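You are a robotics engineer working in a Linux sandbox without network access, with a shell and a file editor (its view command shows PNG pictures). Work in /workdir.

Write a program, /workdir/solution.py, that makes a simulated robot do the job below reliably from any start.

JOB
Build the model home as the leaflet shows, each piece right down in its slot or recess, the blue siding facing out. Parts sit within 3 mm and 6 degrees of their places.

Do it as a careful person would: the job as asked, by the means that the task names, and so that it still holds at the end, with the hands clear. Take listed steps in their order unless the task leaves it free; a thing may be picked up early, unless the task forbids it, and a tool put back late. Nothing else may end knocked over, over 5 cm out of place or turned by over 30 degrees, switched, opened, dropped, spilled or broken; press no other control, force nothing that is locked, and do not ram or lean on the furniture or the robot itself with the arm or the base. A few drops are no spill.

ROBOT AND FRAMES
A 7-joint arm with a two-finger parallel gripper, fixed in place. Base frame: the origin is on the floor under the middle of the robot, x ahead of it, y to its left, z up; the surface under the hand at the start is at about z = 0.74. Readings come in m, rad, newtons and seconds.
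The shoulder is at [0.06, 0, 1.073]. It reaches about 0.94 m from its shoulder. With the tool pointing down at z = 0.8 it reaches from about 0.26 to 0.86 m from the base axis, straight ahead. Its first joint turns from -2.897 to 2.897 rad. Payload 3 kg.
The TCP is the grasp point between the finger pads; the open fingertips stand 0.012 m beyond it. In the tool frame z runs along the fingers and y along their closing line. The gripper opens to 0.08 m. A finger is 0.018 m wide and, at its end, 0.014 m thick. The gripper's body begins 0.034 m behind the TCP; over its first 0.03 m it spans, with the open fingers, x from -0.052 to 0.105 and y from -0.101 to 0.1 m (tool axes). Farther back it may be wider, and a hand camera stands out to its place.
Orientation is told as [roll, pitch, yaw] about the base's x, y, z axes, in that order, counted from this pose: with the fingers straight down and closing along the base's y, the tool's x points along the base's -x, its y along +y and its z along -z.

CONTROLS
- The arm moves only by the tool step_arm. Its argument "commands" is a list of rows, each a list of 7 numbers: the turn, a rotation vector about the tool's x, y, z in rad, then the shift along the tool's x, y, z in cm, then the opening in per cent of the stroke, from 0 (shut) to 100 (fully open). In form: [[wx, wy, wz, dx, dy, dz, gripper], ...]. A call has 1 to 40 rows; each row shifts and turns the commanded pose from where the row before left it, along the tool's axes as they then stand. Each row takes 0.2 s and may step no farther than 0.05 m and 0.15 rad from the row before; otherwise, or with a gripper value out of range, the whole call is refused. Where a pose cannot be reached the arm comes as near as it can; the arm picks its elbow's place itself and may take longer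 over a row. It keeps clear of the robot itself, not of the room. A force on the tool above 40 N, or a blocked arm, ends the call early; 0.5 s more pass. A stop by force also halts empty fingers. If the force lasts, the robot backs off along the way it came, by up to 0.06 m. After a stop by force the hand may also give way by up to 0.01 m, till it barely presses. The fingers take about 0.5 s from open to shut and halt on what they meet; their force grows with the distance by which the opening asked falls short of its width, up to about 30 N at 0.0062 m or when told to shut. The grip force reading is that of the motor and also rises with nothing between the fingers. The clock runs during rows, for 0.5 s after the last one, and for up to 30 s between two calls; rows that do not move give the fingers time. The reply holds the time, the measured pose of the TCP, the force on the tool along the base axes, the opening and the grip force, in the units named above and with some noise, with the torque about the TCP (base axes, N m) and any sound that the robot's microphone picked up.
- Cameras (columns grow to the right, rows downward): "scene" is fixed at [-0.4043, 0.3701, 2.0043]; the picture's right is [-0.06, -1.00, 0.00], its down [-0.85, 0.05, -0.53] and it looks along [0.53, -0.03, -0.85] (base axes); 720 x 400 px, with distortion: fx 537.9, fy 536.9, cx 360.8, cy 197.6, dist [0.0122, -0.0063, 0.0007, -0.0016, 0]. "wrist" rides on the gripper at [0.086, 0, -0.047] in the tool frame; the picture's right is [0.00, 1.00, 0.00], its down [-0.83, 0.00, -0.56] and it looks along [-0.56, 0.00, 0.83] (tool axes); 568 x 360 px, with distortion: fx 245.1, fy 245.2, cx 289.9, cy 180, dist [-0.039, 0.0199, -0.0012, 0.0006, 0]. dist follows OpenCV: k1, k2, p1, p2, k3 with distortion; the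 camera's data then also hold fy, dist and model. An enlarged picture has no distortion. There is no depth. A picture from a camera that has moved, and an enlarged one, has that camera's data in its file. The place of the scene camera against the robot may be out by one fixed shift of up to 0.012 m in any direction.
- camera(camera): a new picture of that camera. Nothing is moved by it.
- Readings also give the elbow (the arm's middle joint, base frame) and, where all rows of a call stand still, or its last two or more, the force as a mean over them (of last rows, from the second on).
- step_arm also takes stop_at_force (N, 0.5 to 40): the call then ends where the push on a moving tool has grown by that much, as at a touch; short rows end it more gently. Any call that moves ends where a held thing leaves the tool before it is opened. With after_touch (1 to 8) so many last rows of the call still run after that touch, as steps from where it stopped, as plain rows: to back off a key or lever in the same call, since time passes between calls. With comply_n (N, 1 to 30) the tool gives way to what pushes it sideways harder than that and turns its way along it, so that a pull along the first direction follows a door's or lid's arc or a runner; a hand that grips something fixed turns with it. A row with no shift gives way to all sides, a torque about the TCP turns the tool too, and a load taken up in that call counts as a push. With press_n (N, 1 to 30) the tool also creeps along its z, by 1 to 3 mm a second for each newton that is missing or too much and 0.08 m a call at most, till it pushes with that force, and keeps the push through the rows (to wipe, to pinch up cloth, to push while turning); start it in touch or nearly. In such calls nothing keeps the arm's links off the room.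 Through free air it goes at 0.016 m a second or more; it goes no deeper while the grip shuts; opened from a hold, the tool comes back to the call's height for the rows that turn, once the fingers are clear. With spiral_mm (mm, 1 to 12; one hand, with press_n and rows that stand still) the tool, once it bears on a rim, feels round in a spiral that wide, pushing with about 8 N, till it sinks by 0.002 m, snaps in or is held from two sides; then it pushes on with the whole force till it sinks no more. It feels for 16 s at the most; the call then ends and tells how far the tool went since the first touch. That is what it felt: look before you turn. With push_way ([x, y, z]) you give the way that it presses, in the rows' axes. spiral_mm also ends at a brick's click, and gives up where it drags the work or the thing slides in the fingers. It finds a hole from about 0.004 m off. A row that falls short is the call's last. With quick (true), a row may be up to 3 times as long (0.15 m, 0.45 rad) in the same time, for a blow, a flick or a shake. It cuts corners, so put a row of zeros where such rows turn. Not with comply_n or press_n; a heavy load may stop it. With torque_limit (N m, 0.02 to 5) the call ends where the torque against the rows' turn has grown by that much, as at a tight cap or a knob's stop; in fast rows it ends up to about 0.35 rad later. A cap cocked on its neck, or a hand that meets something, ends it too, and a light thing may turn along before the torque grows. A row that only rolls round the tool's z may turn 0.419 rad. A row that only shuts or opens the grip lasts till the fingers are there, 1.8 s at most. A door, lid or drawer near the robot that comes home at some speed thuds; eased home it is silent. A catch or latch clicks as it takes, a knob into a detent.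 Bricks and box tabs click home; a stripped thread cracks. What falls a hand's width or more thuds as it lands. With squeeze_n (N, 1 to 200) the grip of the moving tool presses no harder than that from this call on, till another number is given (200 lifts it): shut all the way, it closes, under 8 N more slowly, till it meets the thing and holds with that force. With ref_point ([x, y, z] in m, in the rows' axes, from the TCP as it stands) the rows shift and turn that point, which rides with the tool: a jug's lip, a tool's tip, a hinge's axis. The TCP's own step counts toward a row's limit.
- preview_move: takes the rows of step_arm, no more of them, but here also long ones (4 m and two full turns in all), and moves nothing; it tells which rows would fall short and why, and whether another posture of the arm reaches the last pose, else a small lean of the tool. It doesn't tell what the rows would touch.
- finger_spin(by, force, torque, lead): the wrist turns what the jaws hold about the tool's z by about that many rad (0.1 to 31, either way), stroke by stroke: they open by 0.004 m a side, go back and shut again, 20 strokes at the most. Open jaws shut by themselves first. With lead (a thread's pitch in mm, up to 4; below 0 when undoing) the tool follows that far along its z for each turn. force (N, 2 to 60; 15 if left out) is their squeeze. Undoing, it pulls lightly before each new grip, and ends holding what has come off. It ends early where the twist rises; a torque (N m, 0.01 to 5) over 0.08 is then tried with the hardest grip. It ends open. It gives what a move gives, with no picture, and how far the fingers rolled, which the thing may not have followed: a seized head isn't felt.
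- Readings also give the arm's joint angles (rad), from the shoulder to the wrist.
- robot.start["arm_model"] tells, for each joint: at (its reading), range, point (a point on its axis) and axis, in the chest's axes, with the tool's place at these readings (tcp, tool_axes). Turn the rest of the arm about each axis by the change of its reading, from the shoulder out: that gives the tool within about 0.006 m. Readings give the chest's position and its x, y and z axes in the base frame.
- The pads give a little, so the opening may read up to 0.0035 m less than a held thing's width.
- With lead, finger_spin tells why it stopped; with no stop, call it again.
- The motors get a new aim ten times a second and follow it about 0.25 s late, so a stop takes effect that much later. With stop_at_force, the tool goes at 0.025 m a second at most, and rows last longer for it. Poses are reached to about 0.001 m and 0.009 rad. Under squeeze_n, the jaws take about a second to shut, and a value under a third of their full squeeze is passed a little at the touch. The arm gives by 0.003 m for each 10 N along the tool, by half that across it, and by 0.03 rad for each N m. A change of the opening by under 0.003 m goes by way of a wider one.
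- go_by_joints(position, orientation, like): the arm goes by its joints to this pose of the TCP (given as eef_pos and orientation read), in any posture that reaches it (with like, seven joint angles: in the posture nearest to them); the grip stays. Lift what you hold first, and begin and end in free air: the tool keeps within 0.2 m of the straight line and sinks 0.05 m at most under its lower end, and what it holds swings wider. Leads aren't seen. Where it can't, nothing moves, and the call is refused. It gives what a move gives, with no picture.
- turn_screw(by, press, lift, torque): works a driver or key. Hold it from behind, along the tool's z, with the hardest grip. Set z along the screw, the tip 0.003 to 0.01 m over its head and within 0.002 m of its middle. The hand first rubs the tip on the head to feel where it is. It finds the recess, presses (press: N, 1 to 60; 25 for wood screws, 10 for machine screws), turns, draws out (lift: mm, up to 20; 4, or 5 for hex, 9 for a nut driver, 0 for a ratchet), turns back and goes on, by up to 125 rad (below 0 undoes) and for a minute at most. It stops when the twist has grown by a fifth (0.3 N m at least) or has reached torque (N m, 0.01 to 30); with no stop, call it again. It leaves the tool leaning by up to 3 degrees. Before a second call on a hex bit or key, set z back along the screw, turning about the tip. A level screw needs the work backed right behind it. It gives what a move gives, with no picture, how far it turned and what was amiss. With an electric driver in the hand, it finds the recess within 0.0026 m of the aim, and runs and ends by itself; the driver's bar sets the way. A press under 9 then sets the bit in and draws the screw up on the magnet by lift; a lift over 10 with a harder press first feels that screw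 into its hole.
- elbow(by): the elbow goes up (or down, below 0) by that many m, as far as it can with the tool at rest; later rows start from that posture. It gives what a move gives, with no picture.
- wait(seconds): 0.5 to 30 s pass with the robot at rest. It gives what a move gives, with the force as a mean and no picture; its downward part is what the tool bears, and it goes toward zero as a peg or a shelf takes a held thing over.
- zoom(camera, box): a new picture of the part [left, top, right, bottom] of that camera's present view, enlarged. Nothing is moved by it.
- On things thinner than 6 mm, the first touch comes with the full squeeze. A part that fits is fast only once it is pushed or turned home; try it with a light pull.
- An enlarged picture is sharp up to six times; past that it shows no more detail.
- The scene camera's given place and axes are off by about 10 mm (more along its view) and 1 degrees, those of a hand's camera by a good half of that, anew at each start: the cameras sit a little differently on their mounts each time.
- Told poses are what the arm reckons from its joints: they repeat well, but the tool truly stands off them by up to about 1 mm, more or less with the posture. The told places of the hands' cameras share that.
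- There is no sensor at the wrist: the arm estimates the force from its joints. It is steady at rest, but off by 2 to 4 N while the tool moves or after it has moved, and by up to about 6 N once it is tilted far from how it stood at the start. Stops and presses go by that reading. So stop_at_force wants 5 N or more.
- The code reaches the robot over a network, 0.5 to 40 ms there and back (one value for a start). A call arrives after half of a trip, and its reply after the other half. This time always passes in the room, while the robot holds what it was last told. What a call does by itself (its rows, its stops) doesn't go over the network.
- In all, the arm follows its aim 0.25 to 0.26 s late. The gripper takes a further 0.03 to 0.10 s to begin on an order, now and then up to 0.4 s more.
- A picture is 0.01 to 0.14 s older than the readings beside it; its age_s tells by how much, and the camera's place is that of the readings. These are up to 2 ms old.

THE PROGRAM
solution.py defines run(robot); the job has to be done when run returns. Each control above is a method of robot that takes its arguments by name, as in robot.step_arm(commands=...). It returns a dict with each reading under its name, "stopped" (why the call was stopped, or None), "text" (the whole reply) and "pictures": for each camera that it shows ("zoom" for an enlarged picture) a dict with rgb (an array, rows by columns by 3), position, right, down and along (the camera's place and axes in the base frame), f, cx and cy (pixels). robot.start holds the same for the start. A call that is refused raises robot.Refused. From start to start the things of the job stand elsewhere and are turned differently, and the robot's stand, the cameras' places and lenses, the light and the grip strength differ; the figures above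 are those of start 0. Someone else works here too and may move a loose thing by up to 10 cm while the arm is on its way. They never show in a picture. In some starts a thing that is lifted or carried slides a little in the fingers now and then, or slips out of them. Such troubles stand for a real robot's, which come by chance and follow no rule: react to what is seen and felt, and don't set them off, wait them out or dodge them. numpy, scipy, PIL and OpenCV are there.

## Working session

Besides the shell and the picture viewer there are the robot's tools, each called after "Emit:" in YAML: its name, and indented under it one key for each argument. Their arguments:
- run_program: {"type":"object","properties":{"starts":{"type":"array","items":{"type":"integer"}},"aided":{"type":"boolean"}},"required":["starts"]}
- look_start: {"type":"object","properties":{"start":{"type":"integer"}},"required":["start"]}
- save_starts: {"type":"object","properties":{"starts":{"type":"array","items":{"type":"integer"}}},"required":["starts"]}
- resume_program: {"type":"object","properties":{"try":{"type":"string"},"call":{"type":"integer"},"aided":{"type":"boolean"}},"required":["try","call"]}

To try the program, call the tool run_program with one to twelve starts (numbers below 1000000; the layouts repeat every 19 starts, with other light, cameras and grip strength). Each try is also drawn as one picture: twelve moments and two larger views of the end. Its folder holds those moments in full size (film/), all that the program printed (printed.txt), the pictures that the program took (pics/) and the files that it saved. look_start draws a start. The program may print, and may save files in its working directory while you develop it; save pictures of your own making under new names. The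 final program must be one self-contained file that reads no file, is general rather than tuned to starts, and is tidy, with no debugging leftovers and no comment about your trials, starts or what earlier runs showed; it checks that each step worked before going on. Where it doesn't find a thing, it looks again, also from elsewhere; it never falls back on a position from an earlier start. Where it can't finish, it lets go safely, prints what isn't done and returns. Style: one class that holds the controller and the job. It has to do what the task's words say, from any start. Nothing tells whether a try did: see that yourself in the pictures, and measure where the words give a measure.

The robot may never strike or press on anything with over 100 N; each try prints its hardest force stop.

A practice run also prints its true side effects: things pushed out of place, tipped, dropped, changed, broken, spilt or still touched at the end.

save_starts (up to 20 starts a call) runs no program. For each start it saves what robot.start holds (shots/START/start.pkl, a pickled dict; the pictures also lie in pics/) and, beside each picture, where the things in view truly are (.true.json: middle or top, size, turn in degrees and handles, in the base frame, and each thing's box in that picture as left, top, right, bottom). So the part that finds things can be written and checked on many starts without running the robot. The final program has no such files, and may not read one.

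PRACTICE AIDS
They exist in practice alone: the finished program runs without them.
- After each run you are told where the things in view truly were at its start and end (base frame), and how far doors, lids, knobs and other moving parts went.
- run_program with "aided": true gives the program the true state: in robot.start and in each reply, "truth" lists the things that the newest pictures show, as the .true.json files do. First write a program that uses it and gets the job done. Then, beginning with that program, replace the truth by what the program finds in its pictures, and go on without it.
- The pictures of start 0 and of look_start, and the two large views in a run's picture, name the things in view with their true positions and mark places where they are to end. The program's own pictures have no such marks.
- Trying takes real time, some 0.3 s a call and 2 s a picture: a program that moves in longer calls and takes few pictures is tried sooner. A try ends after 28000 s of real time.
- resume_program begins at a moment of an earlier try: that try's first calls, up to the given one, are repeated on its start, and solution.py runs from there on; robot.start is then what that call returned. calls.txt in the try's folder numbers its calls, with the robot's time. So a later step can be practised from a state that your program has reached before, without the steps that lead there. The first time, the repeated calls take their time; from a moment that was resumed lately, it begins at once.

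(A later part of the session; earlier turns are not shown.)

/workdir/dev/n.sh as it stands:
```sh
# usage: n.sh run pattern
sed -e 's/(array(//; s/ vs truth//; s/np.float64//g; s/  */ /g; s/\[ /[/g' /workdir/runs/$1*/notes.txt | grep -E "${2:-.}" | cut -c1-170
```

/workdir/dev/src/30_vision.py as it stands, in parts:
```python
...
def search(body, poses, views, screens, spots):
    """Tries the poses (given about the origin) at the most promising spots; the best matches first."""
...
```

Emit:
run_program:
  starts: [95,96,97,98,99,101,102,103]
  aided: true

```text
start 95: the program ran to its end; ended at 661 s after 443 calls; force stops 0; side effects: none; picture: runs/016_start95/film.png
truly, at the start (base frame, m): model plot middle [0.399, 0.366, 0.754], turned 143.0 degrees; model door wall middle [0.2, 0.527, 0.78], turned 44.0 degrees; model window wall middle [0.171, 0.557, 0.78], turned 44.0 degrees; model end wall middle [0.059, 0.566, 0.78], turned 44.0 degrees; model end wall middle [0.167, 0.67, 0.78], turned 44.0 degrees; model partition middle [0.088, 0.536, 0.78], turned 44.0 degrees; model partition middle [0.197, 0.64, 0.78], turned 44.0 degrees; model kitchen counter middle [0.534, 0.021, 0.756], turned 136.0 degrees; model sofa middle [0.728, 0.085, 0.752], turned 101.0 degrees; model bathtub middle [0.385, 0.14, 0.749], turned -25.0 degrees; model bed middle [0.558, 0.123, 0.753], turned 102.0 degrees; model porch middle [0.614, 0.188, 0.758], turned 54.0 degrees; model steps middle [0.628, -0.111, 0.748], turned 169.0 degrees; model tree middle [0.201, 0.25, 0.769], turned 25.0 degrees; model tree middle [0.466, 0.126, 0.769], turned 95.0 degrees; model roof middle [0.771, 0.251, 0.763], turned -97.0 degrees
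truly, at the end (base frame, m): model plot middle [0.401, 0.362, 0.754], turned 143.0 degrees; model door wall middle [0.421, 0.389, 0.791], turned 143.0 degrees; model window wall middle [0.352, 0.297, 0.791], turned -37.0 degrees; model end wall middle [0.496, 0.26, 0.791], turned 53.0 degrees; model end wall middle [0.277, 0.425, 0.791], turned -127.0 degrees; model kitchen counter middle [0.434, 0.256, 0.78], turned 143.0 degrees; model sofa middle [0.382, 0.301, 0.776], turned 143.0 degrees; model porch middle [0.614, 0.188, 0.758], turned 54.0 degrees; model steps middle [0.628, -0.111, 0.748], turned 169.0 degrees; model tree middle [0.201, 0.25, 0.769], turned 25.0 degrees; model tree middle [0.466, 0.126, 0.769], turned 95.0 degrees; model roof middle [0.328, 0.389, 0.841], turned -37.0 degrees
porch: the plot has been moved
Traceback (most recent call last):
  File "solution.py", line 1658, in run
    try: b.build(); b.retire()
         ~~~~~~~^^
  File "solution.py", line 1564, in build
    self.persist(self.install, piece)
    ~~~~~~~~~~~~^^^^^^^^^^^^^^^^^^^^^
  File "solution.py", line 1651, in persist
    try: super().persist(step, piece)
         ~~~~~~~~~~~~~~~^^^^^^^^^^^^^
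  File "solution.py", line 1548, in persist
    self.recover()
    ~~~~~~~~~~~~^^
  File "solution.py", line 1640, in recover
    super().recover()
    ~~~~~~~~~~~~~~~^^
  File "solution.py", line 1510, in recover
    self.find_plot_again()
    ~~~~~~~~~~~~~~~~~~~~^^
  File "solution.py", line 1222, in find_plot_again
    raise Impasse('the plot was not found again')
<run_path>.Impasse: the plot was not found again

start 96: the program ran to its end; ended at 772 s after 447 calls; force stops 0; side effects: none; picture: runs/016_start96/film.png
truly, at the start (base frame, m): model plot middle [0.407, 0.48, 0.754], turned -43.0 degrees; model door wall middle [0.247, 0.675, 0.78], turned 48.0 degrees; model window wall middle [0.216, 0.703, 0.78], turned 48.0 degrees; model end wall middle [0.103, 0.704, 0.78], turned 48.0 degrees; model end wall middle [0.204, 0.815, 0.78], turned 48.0 degrees; model partition middle [0.134, 0.676, 0.78], turned 48.0 degrees; model partition middle [0.235, 0.787, 0.78], turned 48.0 degrees; model kitchen counter middle [0.493, 0.214, 0.756], turned 8.0 degrees; model sofa middle [0.572, 0.338, 0.752], turned -39.0 degrees; model bathtub middle [0.541, 0.188, 0.749], turned 137.0 degrees; model bed middle [0.718, 0.166, 0.753], turned -140.0 degrees; model porch middle [0.59, 0.15, 0.758], turned -114.0 degrees; model steps middle [0.691, 0.359, 0.748], turned 51.0 degrees; model tree middle [0.479, 0.664, 0.769], turned -65.0 degrees; model tree middle [0.513, 0.573, 0.769], turned -151.0 degrees; model roof middle [0.816, 0.295, 0.763], turned 27.0 degrees
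truly, at the end (base frame, m): model plot middle [0.403, 0.463, 0.754], turned -47.0 degrees; model door wall middle [0.247, 0.675, 0.78], turned 48.0 degrees; model window wall middle [0.216, 0.703, 0.78], turned 48.0 degrees; model end wall middle [0.103, 0.704, 0.78], turned 48.0 degrees; model end wall middle [0.204, 0.815, 0.78], turned 48.0 degrees; model partition middle [0.425, 0.471, 0.798], turned 42.0 degrees; model partition middle [0.235, 0.787, 0.78], turned 48.0 degrees; model kitchen counter middle [0.389, 0.574, 0.78], turned -47.0 degrees; model sofa middle [0.432, 0.521, 0.776], turned -47.0 degrees; model bathtub middle [0.471, 0.467, 0.773], turned 133.0 degrees; model bed middle [0.512, 0.421, 0.777], turned -47.0 degrees; model porch middle [0.59, 0.15, 0.758], turned -114.0 degrees; model steps middle [0.691, 0.359, 0.748], turned 51.0 degrees; model tree middle [0.479, 0.664, 0.769], turned -65.0 degrees; model tree middle [0.513, 0.573, 0.769], turned -151.0 degrees; model roof middle [0.816, 0.295, 0.763], turned 27.0 degrees
bed: it does not sit right
bed: it does not sit right
bed: it does not sit right
partition: it does not sit right
Traceback (most recent call last):
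  File "solution.py", line 1658, in run
    try: b.build(); b.retire()
         ~~~~~~~^^
  File "solution.py", line 1564, in build
    self.persist(self.install, piece)
    ~~~~~~~~~~~~^^^^^^^^^^^^^^^^^^^^^
  File "solution.py", line 1651, in persist
    try: super().persist(step, piece)
         ~~~~~~~~~~~~~~~^^^^^^^^^^^^^
  File "solution.py", line 1549, in persist
    self.locate(piece)
    ~~~~~~~~~~~^^^^^^^
  File "solution.py", line 1195, in locate
    raise Impasse(f'the {piece.name} was not found')
<run_path>.Impasse: the partition was not found

start 97: the program ran to its end; ended at 1208 s after 663 calls; force stops 0; side effects: none; picture: runs/016_start97/film.png
truly, at the start (base frame, m): model plot middle [0.476, 0.431, 0.754], turned -45.0 degrees; model door wall middle [0.278, 0.59, 0.78], turned 51.0 degrees; model window wall middle [0.245, 0.617, 0.78], turned 51.0 degrees; model end wall middle [0.132, 0.612, 0.78], turned 51.0 degrees; model end wall middle [0.227, 0.728, 0.78], turned 51.0 degrees; model partition middle [0.165, 0.585, 0.78], turned 51.0 degrees; model partition middle [0.26, 0.702, 0.78], turned 51.0 degrees; model kitchen counter middle [0.6, 0.219, 0.756], turned -14.0 degrees; model sofa middle [0.492, 0.17, 0.752], turned -31.0 degrees; model bathtub middle [0.67, 0.19, 0.749], turned 77.0 degrees; model bed middle [0.717, -0.052, 0.753], turned -135.0 degrees; model porch middle [0.728, 0.06, 0.758], turned 172.0 degrees; model steps middle [0.612, 0.063, 0.748], turned -135.0 degrees; model tree middle [0.581, 0.118, 0.769], turned -62.0 degrees; model tree middle [0.598, 0.501, 0.769], turned -18.0 degrees; model roof middle [0.845, 0.246, 0.763], turned 81.0 degrees
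truly, at the end (base frame, m): model plot middle [0.472, 0.423, 0.754], turned -42.0 degrees; model door wall middle [0.451, 0.4, 0.791], turned -42.0 degrees; model window wall middle [0.528, 0.484, 0.791], turned 138.0 degrees; model end wall middle [0.388, 0.534, 0.791], turned -132.0 degrees; model end wall middle [0.59, 0.35, 0.791], turned 48.0 degrees; model partition middle [0.498, 0.433, 0.791], turned 48.0 degrees; model kitchen counter middle [0.45, 0.533, 0.78], turned -42.0 degrees; model sofa middle [0.497, 0.483, 0.776], turned -42.0 degrees; model bathtub middle [0.541, 0.433, 0.773], turned 138.0 degrees; model bed middle [0.585, 0.39, 0.777], turned -42.0 degrees; model porch middle [0.401, 0.412, 0.768], turned -42.0 degrees; model steps middle [0.384, 0.393, 0.758], turned -42.0 degrees; model tree middle [0.331, 0.457, 0.765], turned -58.0 degrees; model tree middle [0.479, 0.319, 0.779], turned -41.0 degrees; model roof middle [0.543, 0.392, 0.84], turned 138.0 degrees; model leaflet middle [0.654, 0.667, 0.873], turned -41.0 degrees
The model home is built.

start 98: the program ran to its end; ended at 1102 s after 657 calls; force stops 0; side effects: none; picture: runs/016_start98/film.png
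truly, at the start (base frame, m): model plot middle [0.451, 0.337, 0.754], turned -44.0 degrees; model door wall middle [0.3, 0.512, 0.78], turned 38.0 degrees; model window wall middle [0.274, 0.545, 0.78], turned 38.0 degrees; model end wall middle [0.163, 0.566, 0.78], turned 38.0 degrees; model end wall middle [0.282, 0.658, 0.78], turned 38.0 degrees; model partition middle [0.189, 0.533, 0.78], turned 38.0 degrees; model partition middle [0.308, 0.624, 0.78], turned 38.0 degrees; model kitchen counter middle [0.706, 0.009, 0.756], turned 143.0 degrees; model sofa middle [0.597, -0.031, 0.752], turned -90.0 degrees; model bathtub middle [0.26, 0.29, 0.749], turned -98.0 degrees; model bed middle [0.674, -0.165, 0.753], turned 39.0 degrees; model porch middle [0.589, 0.416, 0.758], turned -15.0 degrees; model steps middle [0.451, 0.127, 0.748], turned -107.0 degrees; model tree middle [0.772, -0.019, 0.769], turned -122.0 degrees; model tree middle [0.511, 0.008, 0.769], turned -20.0 degrees; model roof middle [0.755, 0.187, 0.763], turned -89.0 degrees
truly, at the end (base frame, m): model plot middle [0.447, 0.33, 0.754], turned -45.0 degrees; model door wall middle [0.425, 0.307, 0.791], turned -45.0 degrees; model window wall middle [0.505, 0.388, 0.791], turned 135.0 degrees; model end wall middle [0.369, 0.445, 0.791], turned -135.0 degrees; model kitchen counter middle [0.431, 0.44, 0.78], turned -45.0 degrees; model sofa middle [0.475, 0.389, 0.776], turned -45.0 degrees; model porch middle [0.376, 0.322, 0.768], turned 135.0 degrees; model steps middle [0.358, 0.305, 0.758], turned -45.0 degrees; model tree middle [0.098, 0.205, 0.057], turned -95.0 degrees; model tree middle [0.336, 0.374, 0.786], turned 0.0 degrees; model roof middle [0.518, 0.294, 0.84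], turned -45.0 degrees; countertop sample middle [0.81, -0.095, 0.748], turned -51.0 degrees
roof: it does not sit right
tree: it does not sit right
Traceback (most recent call last):
  File "solution.py", line 1658, in run
    try: b.build(); b.retire()
         ~~~~~~~^^
  File "solution.py", line 1564, in build
    self.persist(self.install, piece)
    ~~~~~~~~~~~~^^^^^^^^^^^^^^^^^^^^^
  File "solution.py", line 1651, in persist
    try: super().persist(step, piece)
         ~~~~~~~~~~~~~~~^^^^^^^^^^^^^
  File "solution.py", line 1549, in persist
    self.locate(piece)
    ~~~~~~~~~~~^^^^^^^
  File "solution.py", line 1195, in locate
    raise Impasse(f'the {piece.name} was not found')
<run_path>.Impasse: the tree was not found

start 99: the program ran to its end; ended at 1142 s after 711 calls; force stops 0; side effects: none; picture: runs/016_start99/film.png
truly, at the start (base frame, m): model plot middle [0.395, 0.424, 0.754], turned 145.0 degrees; model door wall middle [0.181, 0.529, 0.78], turned 40.0 degrees; model window wall middle [0.155, 0.561, 0.78], turned 40.0 degrees; model end wall middle [0.043, 0.578, 0.78], turned 40.0 degrees; model end wall middle [0.158, 0.673, 0.78], turned 40.0 degrees; model partition middle [0.07, 0.545, 0.78], turned 40.0 degrees; model partition middle [0.185, 0.641, 0.78], turned 40.0 degrees; model kitchen counter middle [0.516, 0.196, 0.756], turned 61.0 degrees; model sofa middle [0.542, 0.092, 0.752], turned 149.0 degrees; model bathtub middle [0.606, -0.049, 0.749], turned -85.0 degrees; model bed middle [0.462, 0.129, 0.753], turned 92.0 degrees; model porch middle [0.625, 0.079, 0.758], turned -134.0 degrees; model steps middle [0.568, 0.16, 0.748], turned -109.0 degrees; model tree middle [0.594, 0.013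, 0.769], turned -74.0 degrees; model roof middle [0.677, 0.208, 0.763], turned -42.0 degrees; model leaflet middle [0.621, 0.579, 0.873], turned -38.0 degrees
truly, at the end (base frame, m): model plot middle [0.397, 0.421, 0.754], turned 146.0 degrees; model door wall middle [0.415, 0.447, 0.791], turned 146.0 degrees; model window wall middle [0.35, 0.353, 0.791], turned -34.0 degrees; model end wall middle [0.495, 0.323, 0.791], turned 56.0 degrees; model kitchen counter middle [0.433, 0.316, 0.78], turned 146.0 degrees; model sofa middle [0.38, 0.359, 0.776], turned 146.0 degrees; model porch middle [0.466, 0.443, 0.768], turned 146.0 degrees; model steps middle [0.48, 0.462, 0.758], turned 146.0 degrees; model tree middle [0.54, 0.409, 0.779], turned 95.0 degrees; model tree middle [0.397, 0.517, 0.767], turned -108.0 degrees; model roof middle [0.322, 0.443, 0.841], turned -34.0 degrees; short glass strip middle [-0.177, 0.806, 0.745], turned -48.0 degrees; long glass strip middle [-0.109, 0.738, 0.745], turned -47.0 degrees; travertine tile middle [-0.103, 0.831, 0.745], turned -42.0 degrees; medium glass strip middle [-0.206, 0.757, 0.745], turned -44.0 degrees; long glass strip middle [-0.129, 0.68, 0.745], turned -43.0 degrees
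tree: it does not sit right
tree: it does not sit right
Traceback (most recent call last):
  File "solution.py", line 1658, in run
    try: b.build(); b.retire()
         ~~~~~~~^^
  File "solution.py", line 1564, in build
    self.persist(self.install, piece)
    ~~~~~~~~~~~~^^^^^^^^^^^^^^^^^^^^^
  File "solution.py", line 1651, in persist
    try: super().persist(step, piece)
         ~~~~~~~~~~~~~~~^^^^^^^^^^^^^
  File "solution.py", line 1549, in persist
    self.locate(piece)
    ~~~~~~~~~~~^^^^^^^
  File "solution.py", line 1195, in locate
    raise Impasse(f'the {piece.name} was not found')
<run_path>.Impasse: the tree was not found

start 101: the program ran to its end; ended at 1203 s after 749 calls; force stops 0; side effects: none; picture: runs/016_start101/film.png
truly, at the start (base frame, m): model plot middle [0.443, 0.475, 0.754], turned -45.0 degrees; model door wall middle [0.279, 0.625, 0.78], turned 49.0 degrees; model window wall middle [0.247, 0.653, 0.78], turned 49.0 degrees; model end wall middle [0.135, 0.652, 0.78], turned 49.0 degrees; model end wall middle [0.234, 0.765, 0.78], turned 49.0 degrees; model partition middle [0.166, 0.624, 0.78], turned 49.0 degrees; model partition middle [0.266, 0.737, 0.78], turned 49.0 degrees; model kitchen counter middle [0.255, 0.453, 0.756], turned 98.0 degrees; model sofa middle [0.71, 0.203, 0.752], turned -172.0 degrees; model bathtub middle [0.71, 0.395, 0.749], turned 87.0 degrees; model bed middle [0.644, 0.027, 0.753], turned 107.0 degrees; model porch middle [0.416, 0.298, 0.758], turned 145.0 degrees; model steps middle [0.645, 0.251, 0.748], turned -73.0 degrees; model tree middle [0.587, 0.258, 0.769], turned -69.0 degrees; model tree middle [0.449, 0.235, 0.769], turned 141.0 degrees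; model roof middle [0.885, 0.252, 0.763], turned -166.0 degrees
truly, at the end (base frame, m): model plot middle [0.439, 0.466, 0.754], turned -46.0 degrees; model door wall middle [0.416, 0.444, 0.791], turned -46.0 degrees; model window wall middle [0.498, 0.524, 0.791], turned 134.0 degrees; model end wall middle [0.362, 0.582, 0.791], turned -136.0 degrees; model end wall middle [0.553, 0.386, 0.791], turned 44.0 degrees; model kitchen counter middle [0.424, 0.576, 0.78], turned -46.0 degrees; model sofa middle [0.468, 0.525, 0.776], turned -46.0 degrees; model bed middle [0.55, 0.426, 0.777], turned -46.0 degrees; model porch middle [0.368, 0.459, 0.768], turned 135.0 degrees; model steps middle [0.35, 0.441, 0.758], turned -45.0 degrees; model tree middle [0.44, 0.362, 0.779], turned 149.0 degrees; model tree middle [0.3, 0.505, 0.779], turned 176.0 degrees; model roof middle [0.51, 0.431, 0.84], turned 134.0 degrees; wall holder middle [0.232, 0.667, 0.748], turned -41.0 degrees
bed: the arm was stopped on its way (the held thing left the tool; the commanded pose is now the measured one)
tree: it does not sit right
The model home is built.

start 102: the program ran to its end; ended at 1253 s after 735 calls; force stops 0; side effects: mh tree1 is still touched; picture: runs/016_start102/film.png
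truly, at the start (base frame, m): model plot middle [0.518, 0.442, 0.754], turned -41.0 degrees; model door wall middle [0.319, 0.626, 0.78], turned 52.0 degrees; model window wall middle [0.286, 0.652, 0.78], turned 52.0 degrees; model end wall middle [0.173, 0.644, 0.78], turned 52.0 degrees; model end wall middle [0.265, 0.762, 0.78], turned 52.0 degrees; model partition middle [0.207, 0.618, 0.78], turned 52.0 degrees; model partition middle [0.299, 0.737, 0.78], turned 52.0 degrees; model kitchen counter middle [0.693, 0.102, 0.756], turned -81.0 degrees; model sofa middle [0.433, 0.319, 0.752], turned -74.0 degrees; model bathtub middle [0.618, 0.575, 0.749], turned -17.0 degrees; model bed middle [0.673, 0.262, 0.753], turned -167.0 degrees; model porch middle [0.741, 0.489, 0.758], turned 149.0 degrees; model steps middle [0.596, 0.241, 0.748], turned -62.0 degrees; model tree middle [0.36, 0.367, 0.769], turned -98.0 degrees; model tree middle [0.715, 0.32, 0.769], turned -13.0 degrees; model roof middle [0.89, 0.268, 0.763], turned -6.0 degrees
truly, at the end (base frame, m): model plot middle [0.519, 0.437, 0.754], turned -41.0 degrees; model door wall middle [0.498, 0.413, 0.791], turned -41.0 degrees; model window wall middle [0.573, 0.499, 0.791], turned 139.0 degrees; model end wall middle [0.433, 0.546, 0.791], turned -131.0 degrees; model partition middle [0.545, 0.448, 0.791], turned 49.0 degrees; model kitchen counter middle [0.495, 0.546, 0.78], turned -41.0 degrees; model sofa middle [0.543, 0.498, 0.776], turned -41.0 degrees; model bathtub middle [0.587, 0.448, 0.773], turned -41.0 degrees; model porch middle [0.448, 0.425, 0.768], turned 139.0 degrees; model steps middle [0.431, 0.405, 0.758], turned -41.0 degrees; model tree middle [0.377,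 0.471, 0.765], turned 160.0 degrees; model tree middle [0.378, 0.467, 0.805], turned -87.0 degrees; model roof middle [0.591, 0.406, 0.841], turned -41.0 degrees; wall holder middle [0.269, 0.665, 0.748], turned -38.0 degrees; short marble strip middle [0.081, 0.682, 0.745], turned -42.0 degrees; medium slate strip middle [0.109, 0.733, 0.745], turned -44.0 degrees
steps: the hand met something
steps: the hand met something
tree: it met something above its place
tree: it met something above its place
tree: it met something above its place
tree: it met something above its place
tree: it met something above its place
tree: it met something above its place
Traceback (most recent call last):
  File "solution.py", line 1658, in run
    try: b.build(); b.retire()
         ~~~~~~~^^
  File "solution.py", line 1564, in build
    self.persist(self.install, piece)
    ~~~~~~~~~~~~^^^^^^^^^^^^^^^^^^^^^
  File "solution.py", line 1651, in persist
    try: super().persist(step, piece)
         ~~~~~~~~~~~~~~~^^^^^^^^^^^^^
  File "solution.py", line 1554, in persist
    raise Impasse(f'the {piece.name} could not be put in its place')
<run_path>.Impasse: the tree could not be put in its place

start 103: the program ran to its end; ended at 908 s after 578 calls; force stops 0; side effects: none; picture: runs/016_start103/film.png
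truly, at the start (base frame, m): model plot middle [0.333, 0.351, 0.754], turned 133.0 degrees; model door wall middle [0.215, 0.546, 0.78], turned 51.0 degrees; model window wall middle [0.182, 0.573, 0.78], turned 51.0 degrees; model end wall middle [0.07, 0.567, 0.78], turned 51.0 degrees; model end wall middle [0.164, 0.684, 0.78], turned 51.0 degrees; model partition middle [0.102, 0.541, 0.78], turned 51.0 degrees; model partition middle [0.196, 0.657, 0.78], turned 51.0 degrees; model kitchen counter middle [0.419, 0.074, 0.756], turned -13.0 degrees; model sofa middle [0.586, 0.172, 0.752], turned 139.0 degrees; model bathtub middle [0.238, 0.25, 0.749], turned 151.0 degrees; model bed middle [0.502, 0.159, 0.753], turned -74.0 degrees; model porch middle [0.563, -0.076, 0.758], turned -39.0 degrees; model steps middle [0.602, 0.32, 0.748], turned 38.0 degrees; model tree middle [0.638, 0.027, 0.769], turned -138.0 degrees; model tree middle [0.564, 0.009, 0.769], turned -31.0 degrees; model roof middle [0.683, 0.248, 0.763], turned 60.0 degrees
truly, at the end (base frame, m): model plot middle [0.332, 0.351, 0.754], turned 133.0 degrees; model door wall middle [0.356, 0.373, 0.791], turned 133.0 degrees; model window wall middle [0.273, 0.294, 0.791], turned -47.0 degrees; model end wall middle [0.408, 0.234, 0.791], turned 43.0 degrees; model end wall middle [0.22, 0.434, 0.791], turned -137.0 degrees; model kitchen counter middle [0.346, 0.241, 0.78], turned 133.0 degrees; model sofa middle [0.303, 0.293, 0.776], turned 133.0 degrees; model steps middle [0.422, 0.374, 0.758], turned 133.0 degrees; model tree middle [0.334, 0.455, 0.779], turned -70.0 degrees; model tree middle [0.471, 0.309, 0.779], turned -58.0 degrees; model roof middle [0.263, 0.39,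 0.84], turned 133.0 degrees; countertop sample middle [0.704, -0.06, 0.748], turned -51.0 degrees
tree: it does not sit right
Traceback (most recent call last):
  File "solution.py", line 1658, in run
    try: b.build(); b.retire()
         ~~~~~~~^^
  File "solution.py", line 1564, in build
    self.persist(self.install, piece)
    ~~~~~~~~~~~~^^^^^^^^^^^^^^^^^^^^^
  File "solution.py", line 1651, in persist
    try: super().persist(step, piece)
         ~~~~~~~~~~~~~~~^^^^^^^^^^^^^
  File "solution.py", line 1549, in persist
    self.locate(piece)
    ~~~~~~~~~~~^^^^^^^
  File "solution.py", line 1195, in locate
    raise Impasse(f'the {piece.name} was not found')
<run_path>.Impasse: the tree was not found
```

```bash
cd /workdir; cat > dev/ins.py <<'EOF'
import sys,glob,re
for d in sorted(glob.glob(f'/workdir/runs/{sys.argv[1]}*')):
    cur=None;out=[]
    for l in open(d+'/notes.txt'):
        m=re.match(r'#(\d+) t(\d+) (\w+) (kitchen counter|\w+ wall|\w+) (.*)',l)
        if '>>>' in l and cur is not None: cur.append('!'+l.split(': ')[-1].strip()[:14])
        if not m: continue
        n,t,kind,name,rest=m.groups()
        if kind=='grasp': cur=[n+''.join(w[:2] for w in name.split())];out.append(cur)
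        if cur is None: continue
        if kind=='inject': cur.append('('+','.join(rest.strip('[] \n').split())+')')
        if kind=='entry': cur.append('|')
        if kind=='down': cur.append(rest.split()[0])
        if kind=='spiral': cur.append('S'+rest.split()[0])
        if kind=='gauge': cur.pop();cur.append('G'+rest.split()[0])
        if kind=='end': cur.append('E'+rest[0])
        if kind=='slid': cur.append('slid'+rest.split()[0])
        if kind=='inspect': cur.append('i'+rest.split()[0][1:]+'t'+(re.search(r'tilt (\d+)',rest) or [0,'?'])[1])
    print(d[-3:],'; '.join(' '.join(c).replace(' | ','|') for c in out if re.search(sys.argv[2] if len(sys.argv)>2 else '.',c[0])))
EOF
python3 dev/ins.py 016 'so|kico|be|ba|ro|po|st'; echo;  python3 dev/ins.py 016 'pa|wa'; grep -h "step_arm \[" runs/016_start97/notes.txt | cut -c1-330 | head -8
```

```text
101 46so (-2.,-0.2)|0.3 0.1 i.99t0; 133kico (-1.2,1.6)|3.8 S0.1 0.1 i.94t0; 165be !the arm was st; 186be (-1.6,-1.2)|2.5 S-0.0 -0.0 i.99t0 i.98t0; 218ba (-1.3,1.5)|4.0 S-0.1 -0.1 i.87t0; 450ro (1.,-1.8)|0.1 0.1 i.91t0; 479po 5.8; 507po (1.9,-0.7)|7.1 S1.5 1.5|6.8 S1.7 1.5|6.8 S1.6 1.4|5.5 S0.7 0.8 i.91t0; 560st -0.1; 582st (-0.1,2.)|6.0 S-0.1 -0.1 i.00t0
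102 47so (2.,0.4)|3.5 S-1.6 -1.7 i.99t0; 78kico (2.,0.4)|2.9 S0.1 -0.1 i.98t0; 108be (1.1,-1.6)|4.1 S-0.3 -0.4 i.99t0; 138ba slid1.2 (-1.4,1.5)|4.4 S0.2 0.1 i.98t0; 402ro (-0.5,-1.9)|0.0 -0.0 i.98t0; 436po -0.0; 462po (-0.3,2.)|5.9 S0.1 0.1 i.96t0 !the hand met s !the hand met s; 523st 0.5; 544st (-1.8,-0.8)|0.2 0.2 i.97t0
103 42so (1.9,0.7)|4.0 S-0.1 -0.2 i.94t0; 73kico (-1.2,1.6)|4.0 S-0.3 -0.3 i.96t0; 102be (-1.8,0.8)|3.9 S-1.0 -1.0 i.95t0; 134ba (-1.,-1.7)|4.2 S0.0 -0.1 i.98t0; 380ro (1.5,-1.4)|0.2 0.2 i.91t0; 410po (1.3,-1.6)|5.8 S-0.2 -0.6 i.99t0; 440st (-1.1,-1.7)|5.8 S-1.5 -1.5 i.95t0
t95 44so (2.,-0.4)|3.3 S0.1 0.1 i.98t0; 77kico (-0.1,-2.)|4.3 S-0.1 -0.1 i.97t0; 106be (0.8,-1.8)|4.1 S0.2 0.2 i.97t0; 138ba (-0.1,-2.)|3.9 S-0.1 -0.2 i.98t0; 370ro (0.5,1.9)|0.4 0.4 i.93t0; 400po !the plot has b 0.3 !#443 >>> Trace
t96 48so (0.2,-2.)|3.9 S0.1 -0.0 i.98t0; 132kico (-0.,-2.)|3.8 S-0.5 -0.5 i.98t0; 163be (-1.8,0.9)|3.3 S-0.1 -0.2 i.99t0 i.97t0 !it does not si; 197be (0.2,-2.)|1.8 S-1.3 -1.3 i.99t0 i.98t0 !it does not si; 231be (1.9,-0.6)|3.9 S0.6 0.3 i.99t0 i.98t0 !it does not si; 263be (-1.8,-0.9)|3.7 S-0.2 -0.5 i.98t0; 294ba (1.8,-0.8)|0.0 0.0 i.89t0
t97 47so (-0.4,2.)|4.0 S-0.0 -0.1 i.99t0; 78kico (-1.9,0.6)|3.9 S1.9 2.0|3.0 S1.7 1.8|1.6 S1.6 1.6|3.8 S1.6 1.8|1.4 S1.3 1.0 i.94t0; 137be (-1.8,0.9)|3.8 S-0.1 -0.1 i.98t0; 167ba (-0.2,2.)|4.0 S0.2 0.1 i.99t0; 472ro (2.,0.3)|0.2 0.1 i.95t0; 504po (-2.,-0.3)|6.3 S0.0 0.0 i.00t0; 536st -0.4; 557st (-1.7,-1.1)|5.6 S0.6 0.5 i.00t0
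t98 48so (-1.4,1.4)|2.7 S-0.0 -0.1 i.97t0; 78kico (2.,0.3)|3.9 S-1.3 -1.3 i.93t0; 109be (-1.6,-1.1)|3.8 S-0.5 -0.5 i.00t0; 139ba (-1.8,-0.9)|1.6 S-0.4 -0.4 i.96t0; 381ro (-1.9,0.7)|6.7 S0.2 0.2 i.66t0 i.55t0 !it does not si; 415ro (-1.3,1.5)|-0.6 -0.7 i.95t0; 443po (1.8,0.9)|6.0 S-0.2 -0.2 i.98t0; 475st -0.5; 497st (-0.2,2.)|6.0 S-1.0 -1.0 i.90t0
t99 46so (0.1,-2.)|-0.0 -0.1 i.98t0; 75kico (1.2,1.6)|0.4 -0.4 i.96t0; 102be (-1.3,1.5)|3.7 S-1.0 -1.2 i.99t0; 133ba (-0.5,1.9)|3.7 S-0.3 -0.3 i.99t0; 481ro (-1.8,-0.8)|0.2 0.1 i.97t0; 512po (1.7,-1.1)|6.2 S0.1 0.1 i.94t0; 545st (-1.7,-1.1)|0.5 -0.5 i.99t0

101 248pa (-2.,-0.2) G0.3|10.0 S-0.3 -0.4 i.97t0; 281pa (-0.4,-1.) G0.6|9.0 S0.0 0.0 i.99t0; 314wiwa (1.1,-0.9) G0.4|ET -0.2 i.90t0; 348enwa (1.7,0.5) G0.6|9.9 S0.2 0.2 i.99t0; 381enwa (1.1,0.8) G0.6|9.2 S0.1 -0.3 i.92t0; 415dowa (-0.6,-0.9) G0.4|ET -0.0 i.98t0
102 169pa (2.,-0.2) G0.3|10.5 S5.7 6.0 G2.5|3.2 S2.0 2.0 G-1.2|3.9 S2.5 2.6 G-0.8|2.6 S0.9 1.1 i.83t8; 236pa (1.8,-0.5) G0.6|9.5 S0.2 0.2 i.97t0; 268wiwa (-1.5,0.6) G0.4|EF -0.1 i.93t0; 302enwa (1.3,-0.8) G0.3|9.2 S-0.2 -0.3 i.98t0; 335enwa (1.7,-0.5) G0.6|0.2 0.0 i.99t0; 368dowa (0.2,1.) G0.6|ET 0.2 i.99t0
103 163pa (-1.7,-0.6) G0.6|0.2 0.0 i.89t0; 195pa (-1.2,-0.8) G0.7|0.3 -0.1 i.88t0; 226wiwa (-1.8,-0.4) G0.6|ET 10.4 G0.4|EF 6.1 G0.2|ET -0.4 i.97t0; 283enwa (0.9,0.9) G0.8|0.2 0.2 i.93t0; 315enwa (-1.4,-0.7) G0.6|8.5 S-1.7 -2.0 i.97t0; 347dowa (-2.,0.1) G0.4|EF -0.2 i.88t0
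t95 169pa (-1.6,0.6) G1.0|8.8 S-0.7 -0.7 i.00t0; 202pa (1.4,0.7) G0.7|9.6 S0.1 0.1 i.00t0; 234wiwa (-1.7,0.5) G0.7|ET 0.1 i.00t0; 268enwa (-1.3,0.8) G0.4|9.7 S0.0 0.0 i.99t0; 302enwa (2.,-0.2) G0.8|10.7 S0.4 0.3 i.99t0; 334dowa (0.8,-0.9) G0.7|ET 0.2 i.99t0
t96 324pa (1.6,0.6) G0.8|10.7 S5.5 5.6 G2.5|3.2 S2.5 2.4 G-0.7|2.5 S1.2 1.2 G-2.0|3.1 S2.0 2.4 G-0.6|2.5 S0.9 0.8 i.53t10 i.30t10 !it does not si !#447 >>> Trace
t97 221pa (-0.6,-1.) G0.3|-0.2 -0.2 i.99t0; 253pa (2.,-0.1) G0.3|10.4 S6.9 5.7 G2.7|3.7 S2.5 2.6 G-0.4|3.1 S2.3 2.3 G-0.9|2.1 S1.1 0.9 i.74t8; 318wiwa (-1.8,-0.5) G0.6|EF 4.8 G0.6|ET -0.0 i.95t0; 363enwa (-0.3,-1.) G0.4|-0.1 -0.2 i.99t0; 394enwa (0.2,-1.) G0.5|-0.3 -0.3 i.99t0; 427dowa (-1.5,-0.7) G0.6|5.8 G0.5|EF 0.4 i.98t0
t98 170pa (2.,-0.1) G0.3|10.4 S4.9 5.3 G2.1|3.1 S1.0 1.0 i.90t8; 214pa (-1.4,-0.7) G0.4|8.8 S-1.3 -1.8 i.97t0; 246wiwa (2.,-0.1) G0.4|ET 0.2 i.00t0; 280enwa (-0.3,-1.) G0.6|0.0 0.0 i.98t0; 311enwa (-1.7,0.5) G0.8|10.4 S-0.7 -0.8 i.98t0; 345dowa (-0.3,-1.) G0.3|EF -0.0 i.78t4
t99 164pa (-1.1,0.8) G0.6|9.0 S0.0 -1.3 i.31t0 i.97t0; 199pa (0.3,1.) G0.6|0.1 0.1 i.99t0; 229wiwa (0.8,0.9) G0.7|9.3 G0.5|ET 9.4 G0.3|ET 9.0 G0.2|ET -0.6 i.00t0; 296enwa (1.5,0.7) G0.5|10.5 S4.3 3.3 G-0.5|5.8 S0.8 0.9 i.97t7; 341enwa (1.9,-0.3) G0.7|10.7 S4.6 4.4 G0.8|6.9 S1.9 1.9 G-1.6|6.2 S0.9 0.7 i.97t7; 395dowa (0.2,1.) G0.4|EF -0.2 i.99t0
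   #62 step_arm ['force: [-0.6, 0.4, 0.5]', 'mean force: [-0.65, 0.84, 7.69]', 'width: 0.0192', 'the tool went since the first touch: [-0.001, -0.0009, -0.0038]', 'stopped in row 2: it sank and bears again, or is held from two sides; the commanded pose is now the measured one']
   #92 step_arm ['force: [5.0, 6.0, 8.2]', 'mean force: [1.29, 2.04, 6.29]', 'width: 0.0164', 'the tool went since the first touch: [-0.0021, -0.0097, -0.0017]']
   #99 step_arm ['force: [0.5, 6.5, 6.4]', 'mean force: [0.29, 2.21, 6.64]', 'width: 0.0164', 'the tool went since the first touch: [0.0016, -0.0043, -0.001]']
   #106 step_arm ['force: [1.4, 1.8, -0.3]', 'mean force: [1.27, 1.39, 7.39]', 'width: 0.0164', 'the tool went since the first touch: [0.0011, 0.0007, 0.0001]', 'stopped in row 2: it sank and bears again, or is held from two sides; the commanded pose is now the measured one']
   #113 step_arm ['force: [2.5, 3.5, 8.0]', 'mean force: [0.88, 1.48, 6.39]', 'width: 0.0164', 'the tool went since the first touch: [-0.0026, -0.0002, 0.0]']
   #121 step_arm ['force: [0.5, 2.5, -0.1]', 'mean force: [1.69, 2.58, 6.72]', 'width: 0.0164', 'the tool went since the first touch: [-0.0015, -0.0024, -0.0001]', 'stopped in row 2: it sank and bears again, or is held from two sides; the commanded pose is now the measured one']
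   #151 step_arm ['force: [1.2, 0.1, -1.1]', 'mean force: [1.1, 1.13, 7.18]', 'width: 0.0452', 'the tool went since the first touch: [-0.001, 0.0, -0.004]', 'stopped in row 2: it sank and bears again, or is held from two sides; the commanded pose is now the measured one']
   #180 step_arm ['force: [0.9, 1.3, 0.0]', 'mean force: [1.01, 0.09, 7.62]', 'width: 0.0192', 'the tool went since the first touch: [-0.0014, 0.0006, -0.0038]', 'stopped in row 2: it sank and bears again, or is held from two sides; the commanded pose is now the measured one']
```

```bash
cd /workdir; python3 dev/ins.py 016 'tr'; f(){ sh dev/n.sh 016_start$1 . | awk -F'[# ]' -v a=$2 -v b=$3 '{n=($2==""?$3:$2)+0} (n>=a&&n<=b)' | cut -c1-150; echo; }; f 96 170 188 | grep -E "inspect|plot|spiral"; f 95 396 443;  f 101 160 186; f 101 476 495
```

```text
101 614tr (1.2,-1.6)|6.0 S-0.1 -0.1 i.95t0; 645tr (-1.9,-0.5)|6.8 S4.7 4.7|6.3 S3.5 3.3|3.7 S2.6 2.7|3.9 S-1.5 -1.4 i.79t0 i.76t0 !it does not si; 704tr -0.3; 728tr (0.9,-1.8)|5.8 S-0.1 -0.1 i.95t0 !#749 >>> The m
102 574tr !it met somethi; 601tr !it met somethi 0.1; 632tr !it met somethi 0.3; 663tr !it met somethi -0.2; 694tr !it met somethi -0.1; 725tr !it met somethi !#735 >>> Trace
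103 471tr (2.,0.2)|6.1 S-3.5 -3.7 i.74t0; 500tr (1.2,-1.6)|6.0 S-5.6 -5.6 i.78t0 i.69t0 !it does not si !#578 >>> Trace
t95 
t96 
t97 197tr 0.1; 589tr (-1.8,0.9)|5.9 S4.5 1.8|6.3 S1.9 2.5|5.1 S1.7 1.3|7.2 S-0.8 -2.4 i.66t94; 643tr (0.7,-1.9)|6.2 S0.0 0.0 i.92t0 !#663 >>> The m
t98 529tr (-1.9,0.6)|5.8 S1.2 1.3|2.6 S1.1 1.6|1.4 S-0.4 0.3 i.70t23; 576tr (-1.9,-0.7)|6.1 S2.4 1.9|3.0 S-0.9 -1.0 i.69t25 i.75t25 !it does not si !#657 >>> Trace
t99 579tr (-0.3,2.)|5.7 S0.0 -0.1 i.53t0 i.63t0 !it does not si; 613tr (-1.2,-1.6)|1.0 0.6 i.99t0; 642tr (0.6,1.9)|5.8 S0.0 -0.3 i.58t87 i.39t87 !it does not si !#711 >>> Trace
#173 t262 plot plot 0.97 0.87 [-1.2 0.5 -0. ] yaw 0.0 tilt 0 moved [-0.1 0.1 -0.1] [-1. -0. -0.]
#176 t274 spiral bed -0.1 [3.6 2.6 -0.2] off [3.7 1.9 -0.1] [-1. -3. -6.]
#181 t280 inspect bed 0.99 miss 4.2 [-0.9 0.6 -0.3] yaw 0.6 tilt 0 off [2. -3.7 -0.5] [-3. 1. -8.]
#185 t289 inspect bed 0.97 miss 5.0 [-0.6 -0.3 -0.3] yaw 0.5 tilt 0 off [2.8 -4.1 -0.4] [-2. 1. -10.]
#397 t607 pick porch 0.98 merit 18.1 tilt 0.50 final True [-0.4 -0.5 0. ] yaw -0.1 tilt 0
#400 t612 grasp porch 63.2
#401 t612 held porch 0.86 [-0.6 -0.2 0.2] yaw -0.2 tilt 0 by [-0.5 0. 0.1] [-0. -19. 1.]
#405 t616 held porch 0.91 [0.3 -0.4 0.3] yaw 0.1 tilt 0 by [-0.3 -0. 0.1] [-0. -10. 0.]
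#406 t616 plot plot 0.53 0.49 [0.5 -0.3 -0. ] yaw -0.2 tilt 0 moved [0. -0.5 -0. ] [0. 0. 1.]
#406 >>> porch: the plot has been moved
#410 t622 held porch 0.86 [-0.7 -0.4 -0. ] yaw -0.0 tilt 0 by [-0.4 0. 0. ] [-0. -21. 0.]
#412 t630 down porch 0.3 True off [-66.8 -229.4 -9.7] [-5. 1. -1549.]
#421 t642 plot plot 0.27 0.20 [320.9 200.5 -0.2] yaw -2.8 tilt 0 moved [0.2 -0.2 -0.2] [0. -0. -0.]
#425 t647 plot plot 0.19 0.14 [233.3 326.1 -0. ] yaw -16.4 tilt 0 moved [0.2 0.1 -0. ] [0. 0. -2.]
#443 >>> Traceback (most recent call last):

#161 t229 pick bed 0.98 merit 22.8 tilt 0.00 final True [0.7 0.7 0.1] yaw 0.3 tilt 0
#165 t234 grasp bed 31.2
#166 t234 held bed 0.97 [0.9 0.7 0.3] yaw 0.3 tilt 0 by [0.2 0.3 -0.1] [-0. 3. 1.]
 #169 go_by_joints ['force: [1.1, 0.8, -0.5]', 'width: 0.0', 'stopped: the held thing left the tool; the commanded pose is now the measured one']
#169 >>> bed: the arm was stopped on its way (the held thing left the tool; the commanded pose is now the measured one)
#174 t248 examine bed 0.56 0.56 [-24. 85.6 0.1] yaw 44.0 tilt 0
#180 t256 examine bed 1.94 1.09 [-0.5 0.5 -0.4] yaw 0.4 tilt 0
#183 t259 pick bed 0.91 merit 23.2 tilt 0.00 final True [-0.8 -0.2 0.1] yaw 0.4 tilt 0
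#186 t263 grasp bed 31.2

#476 t713 pick porch 0.94 merit 14.6 tilt 0.00 final False [0.1 0.2 0.1] yaw 0.2 tilt 0
#479 t718 grasp porch 63.2
#480 t718 held porch 0.96 [-0.3 0.3 0.4] yaw 0.3 tilt 0 by [0. 0.3 0.3] [0. 15. -1.]
#485 t724 held porch 0.61 [-0.4 0.7 4.4] yaw -0.1 tilt 4 by [0.3 -0.1 -0.5] [-0. -44. -1.]
#487 t730 down porch 5.8 True off [96.7 426.2 -4.2] [2. -1. 2376.]
#494 t738 examine porch 1.18 [-1. -0.9 5.7] yaw 0.3 tilt 0
```

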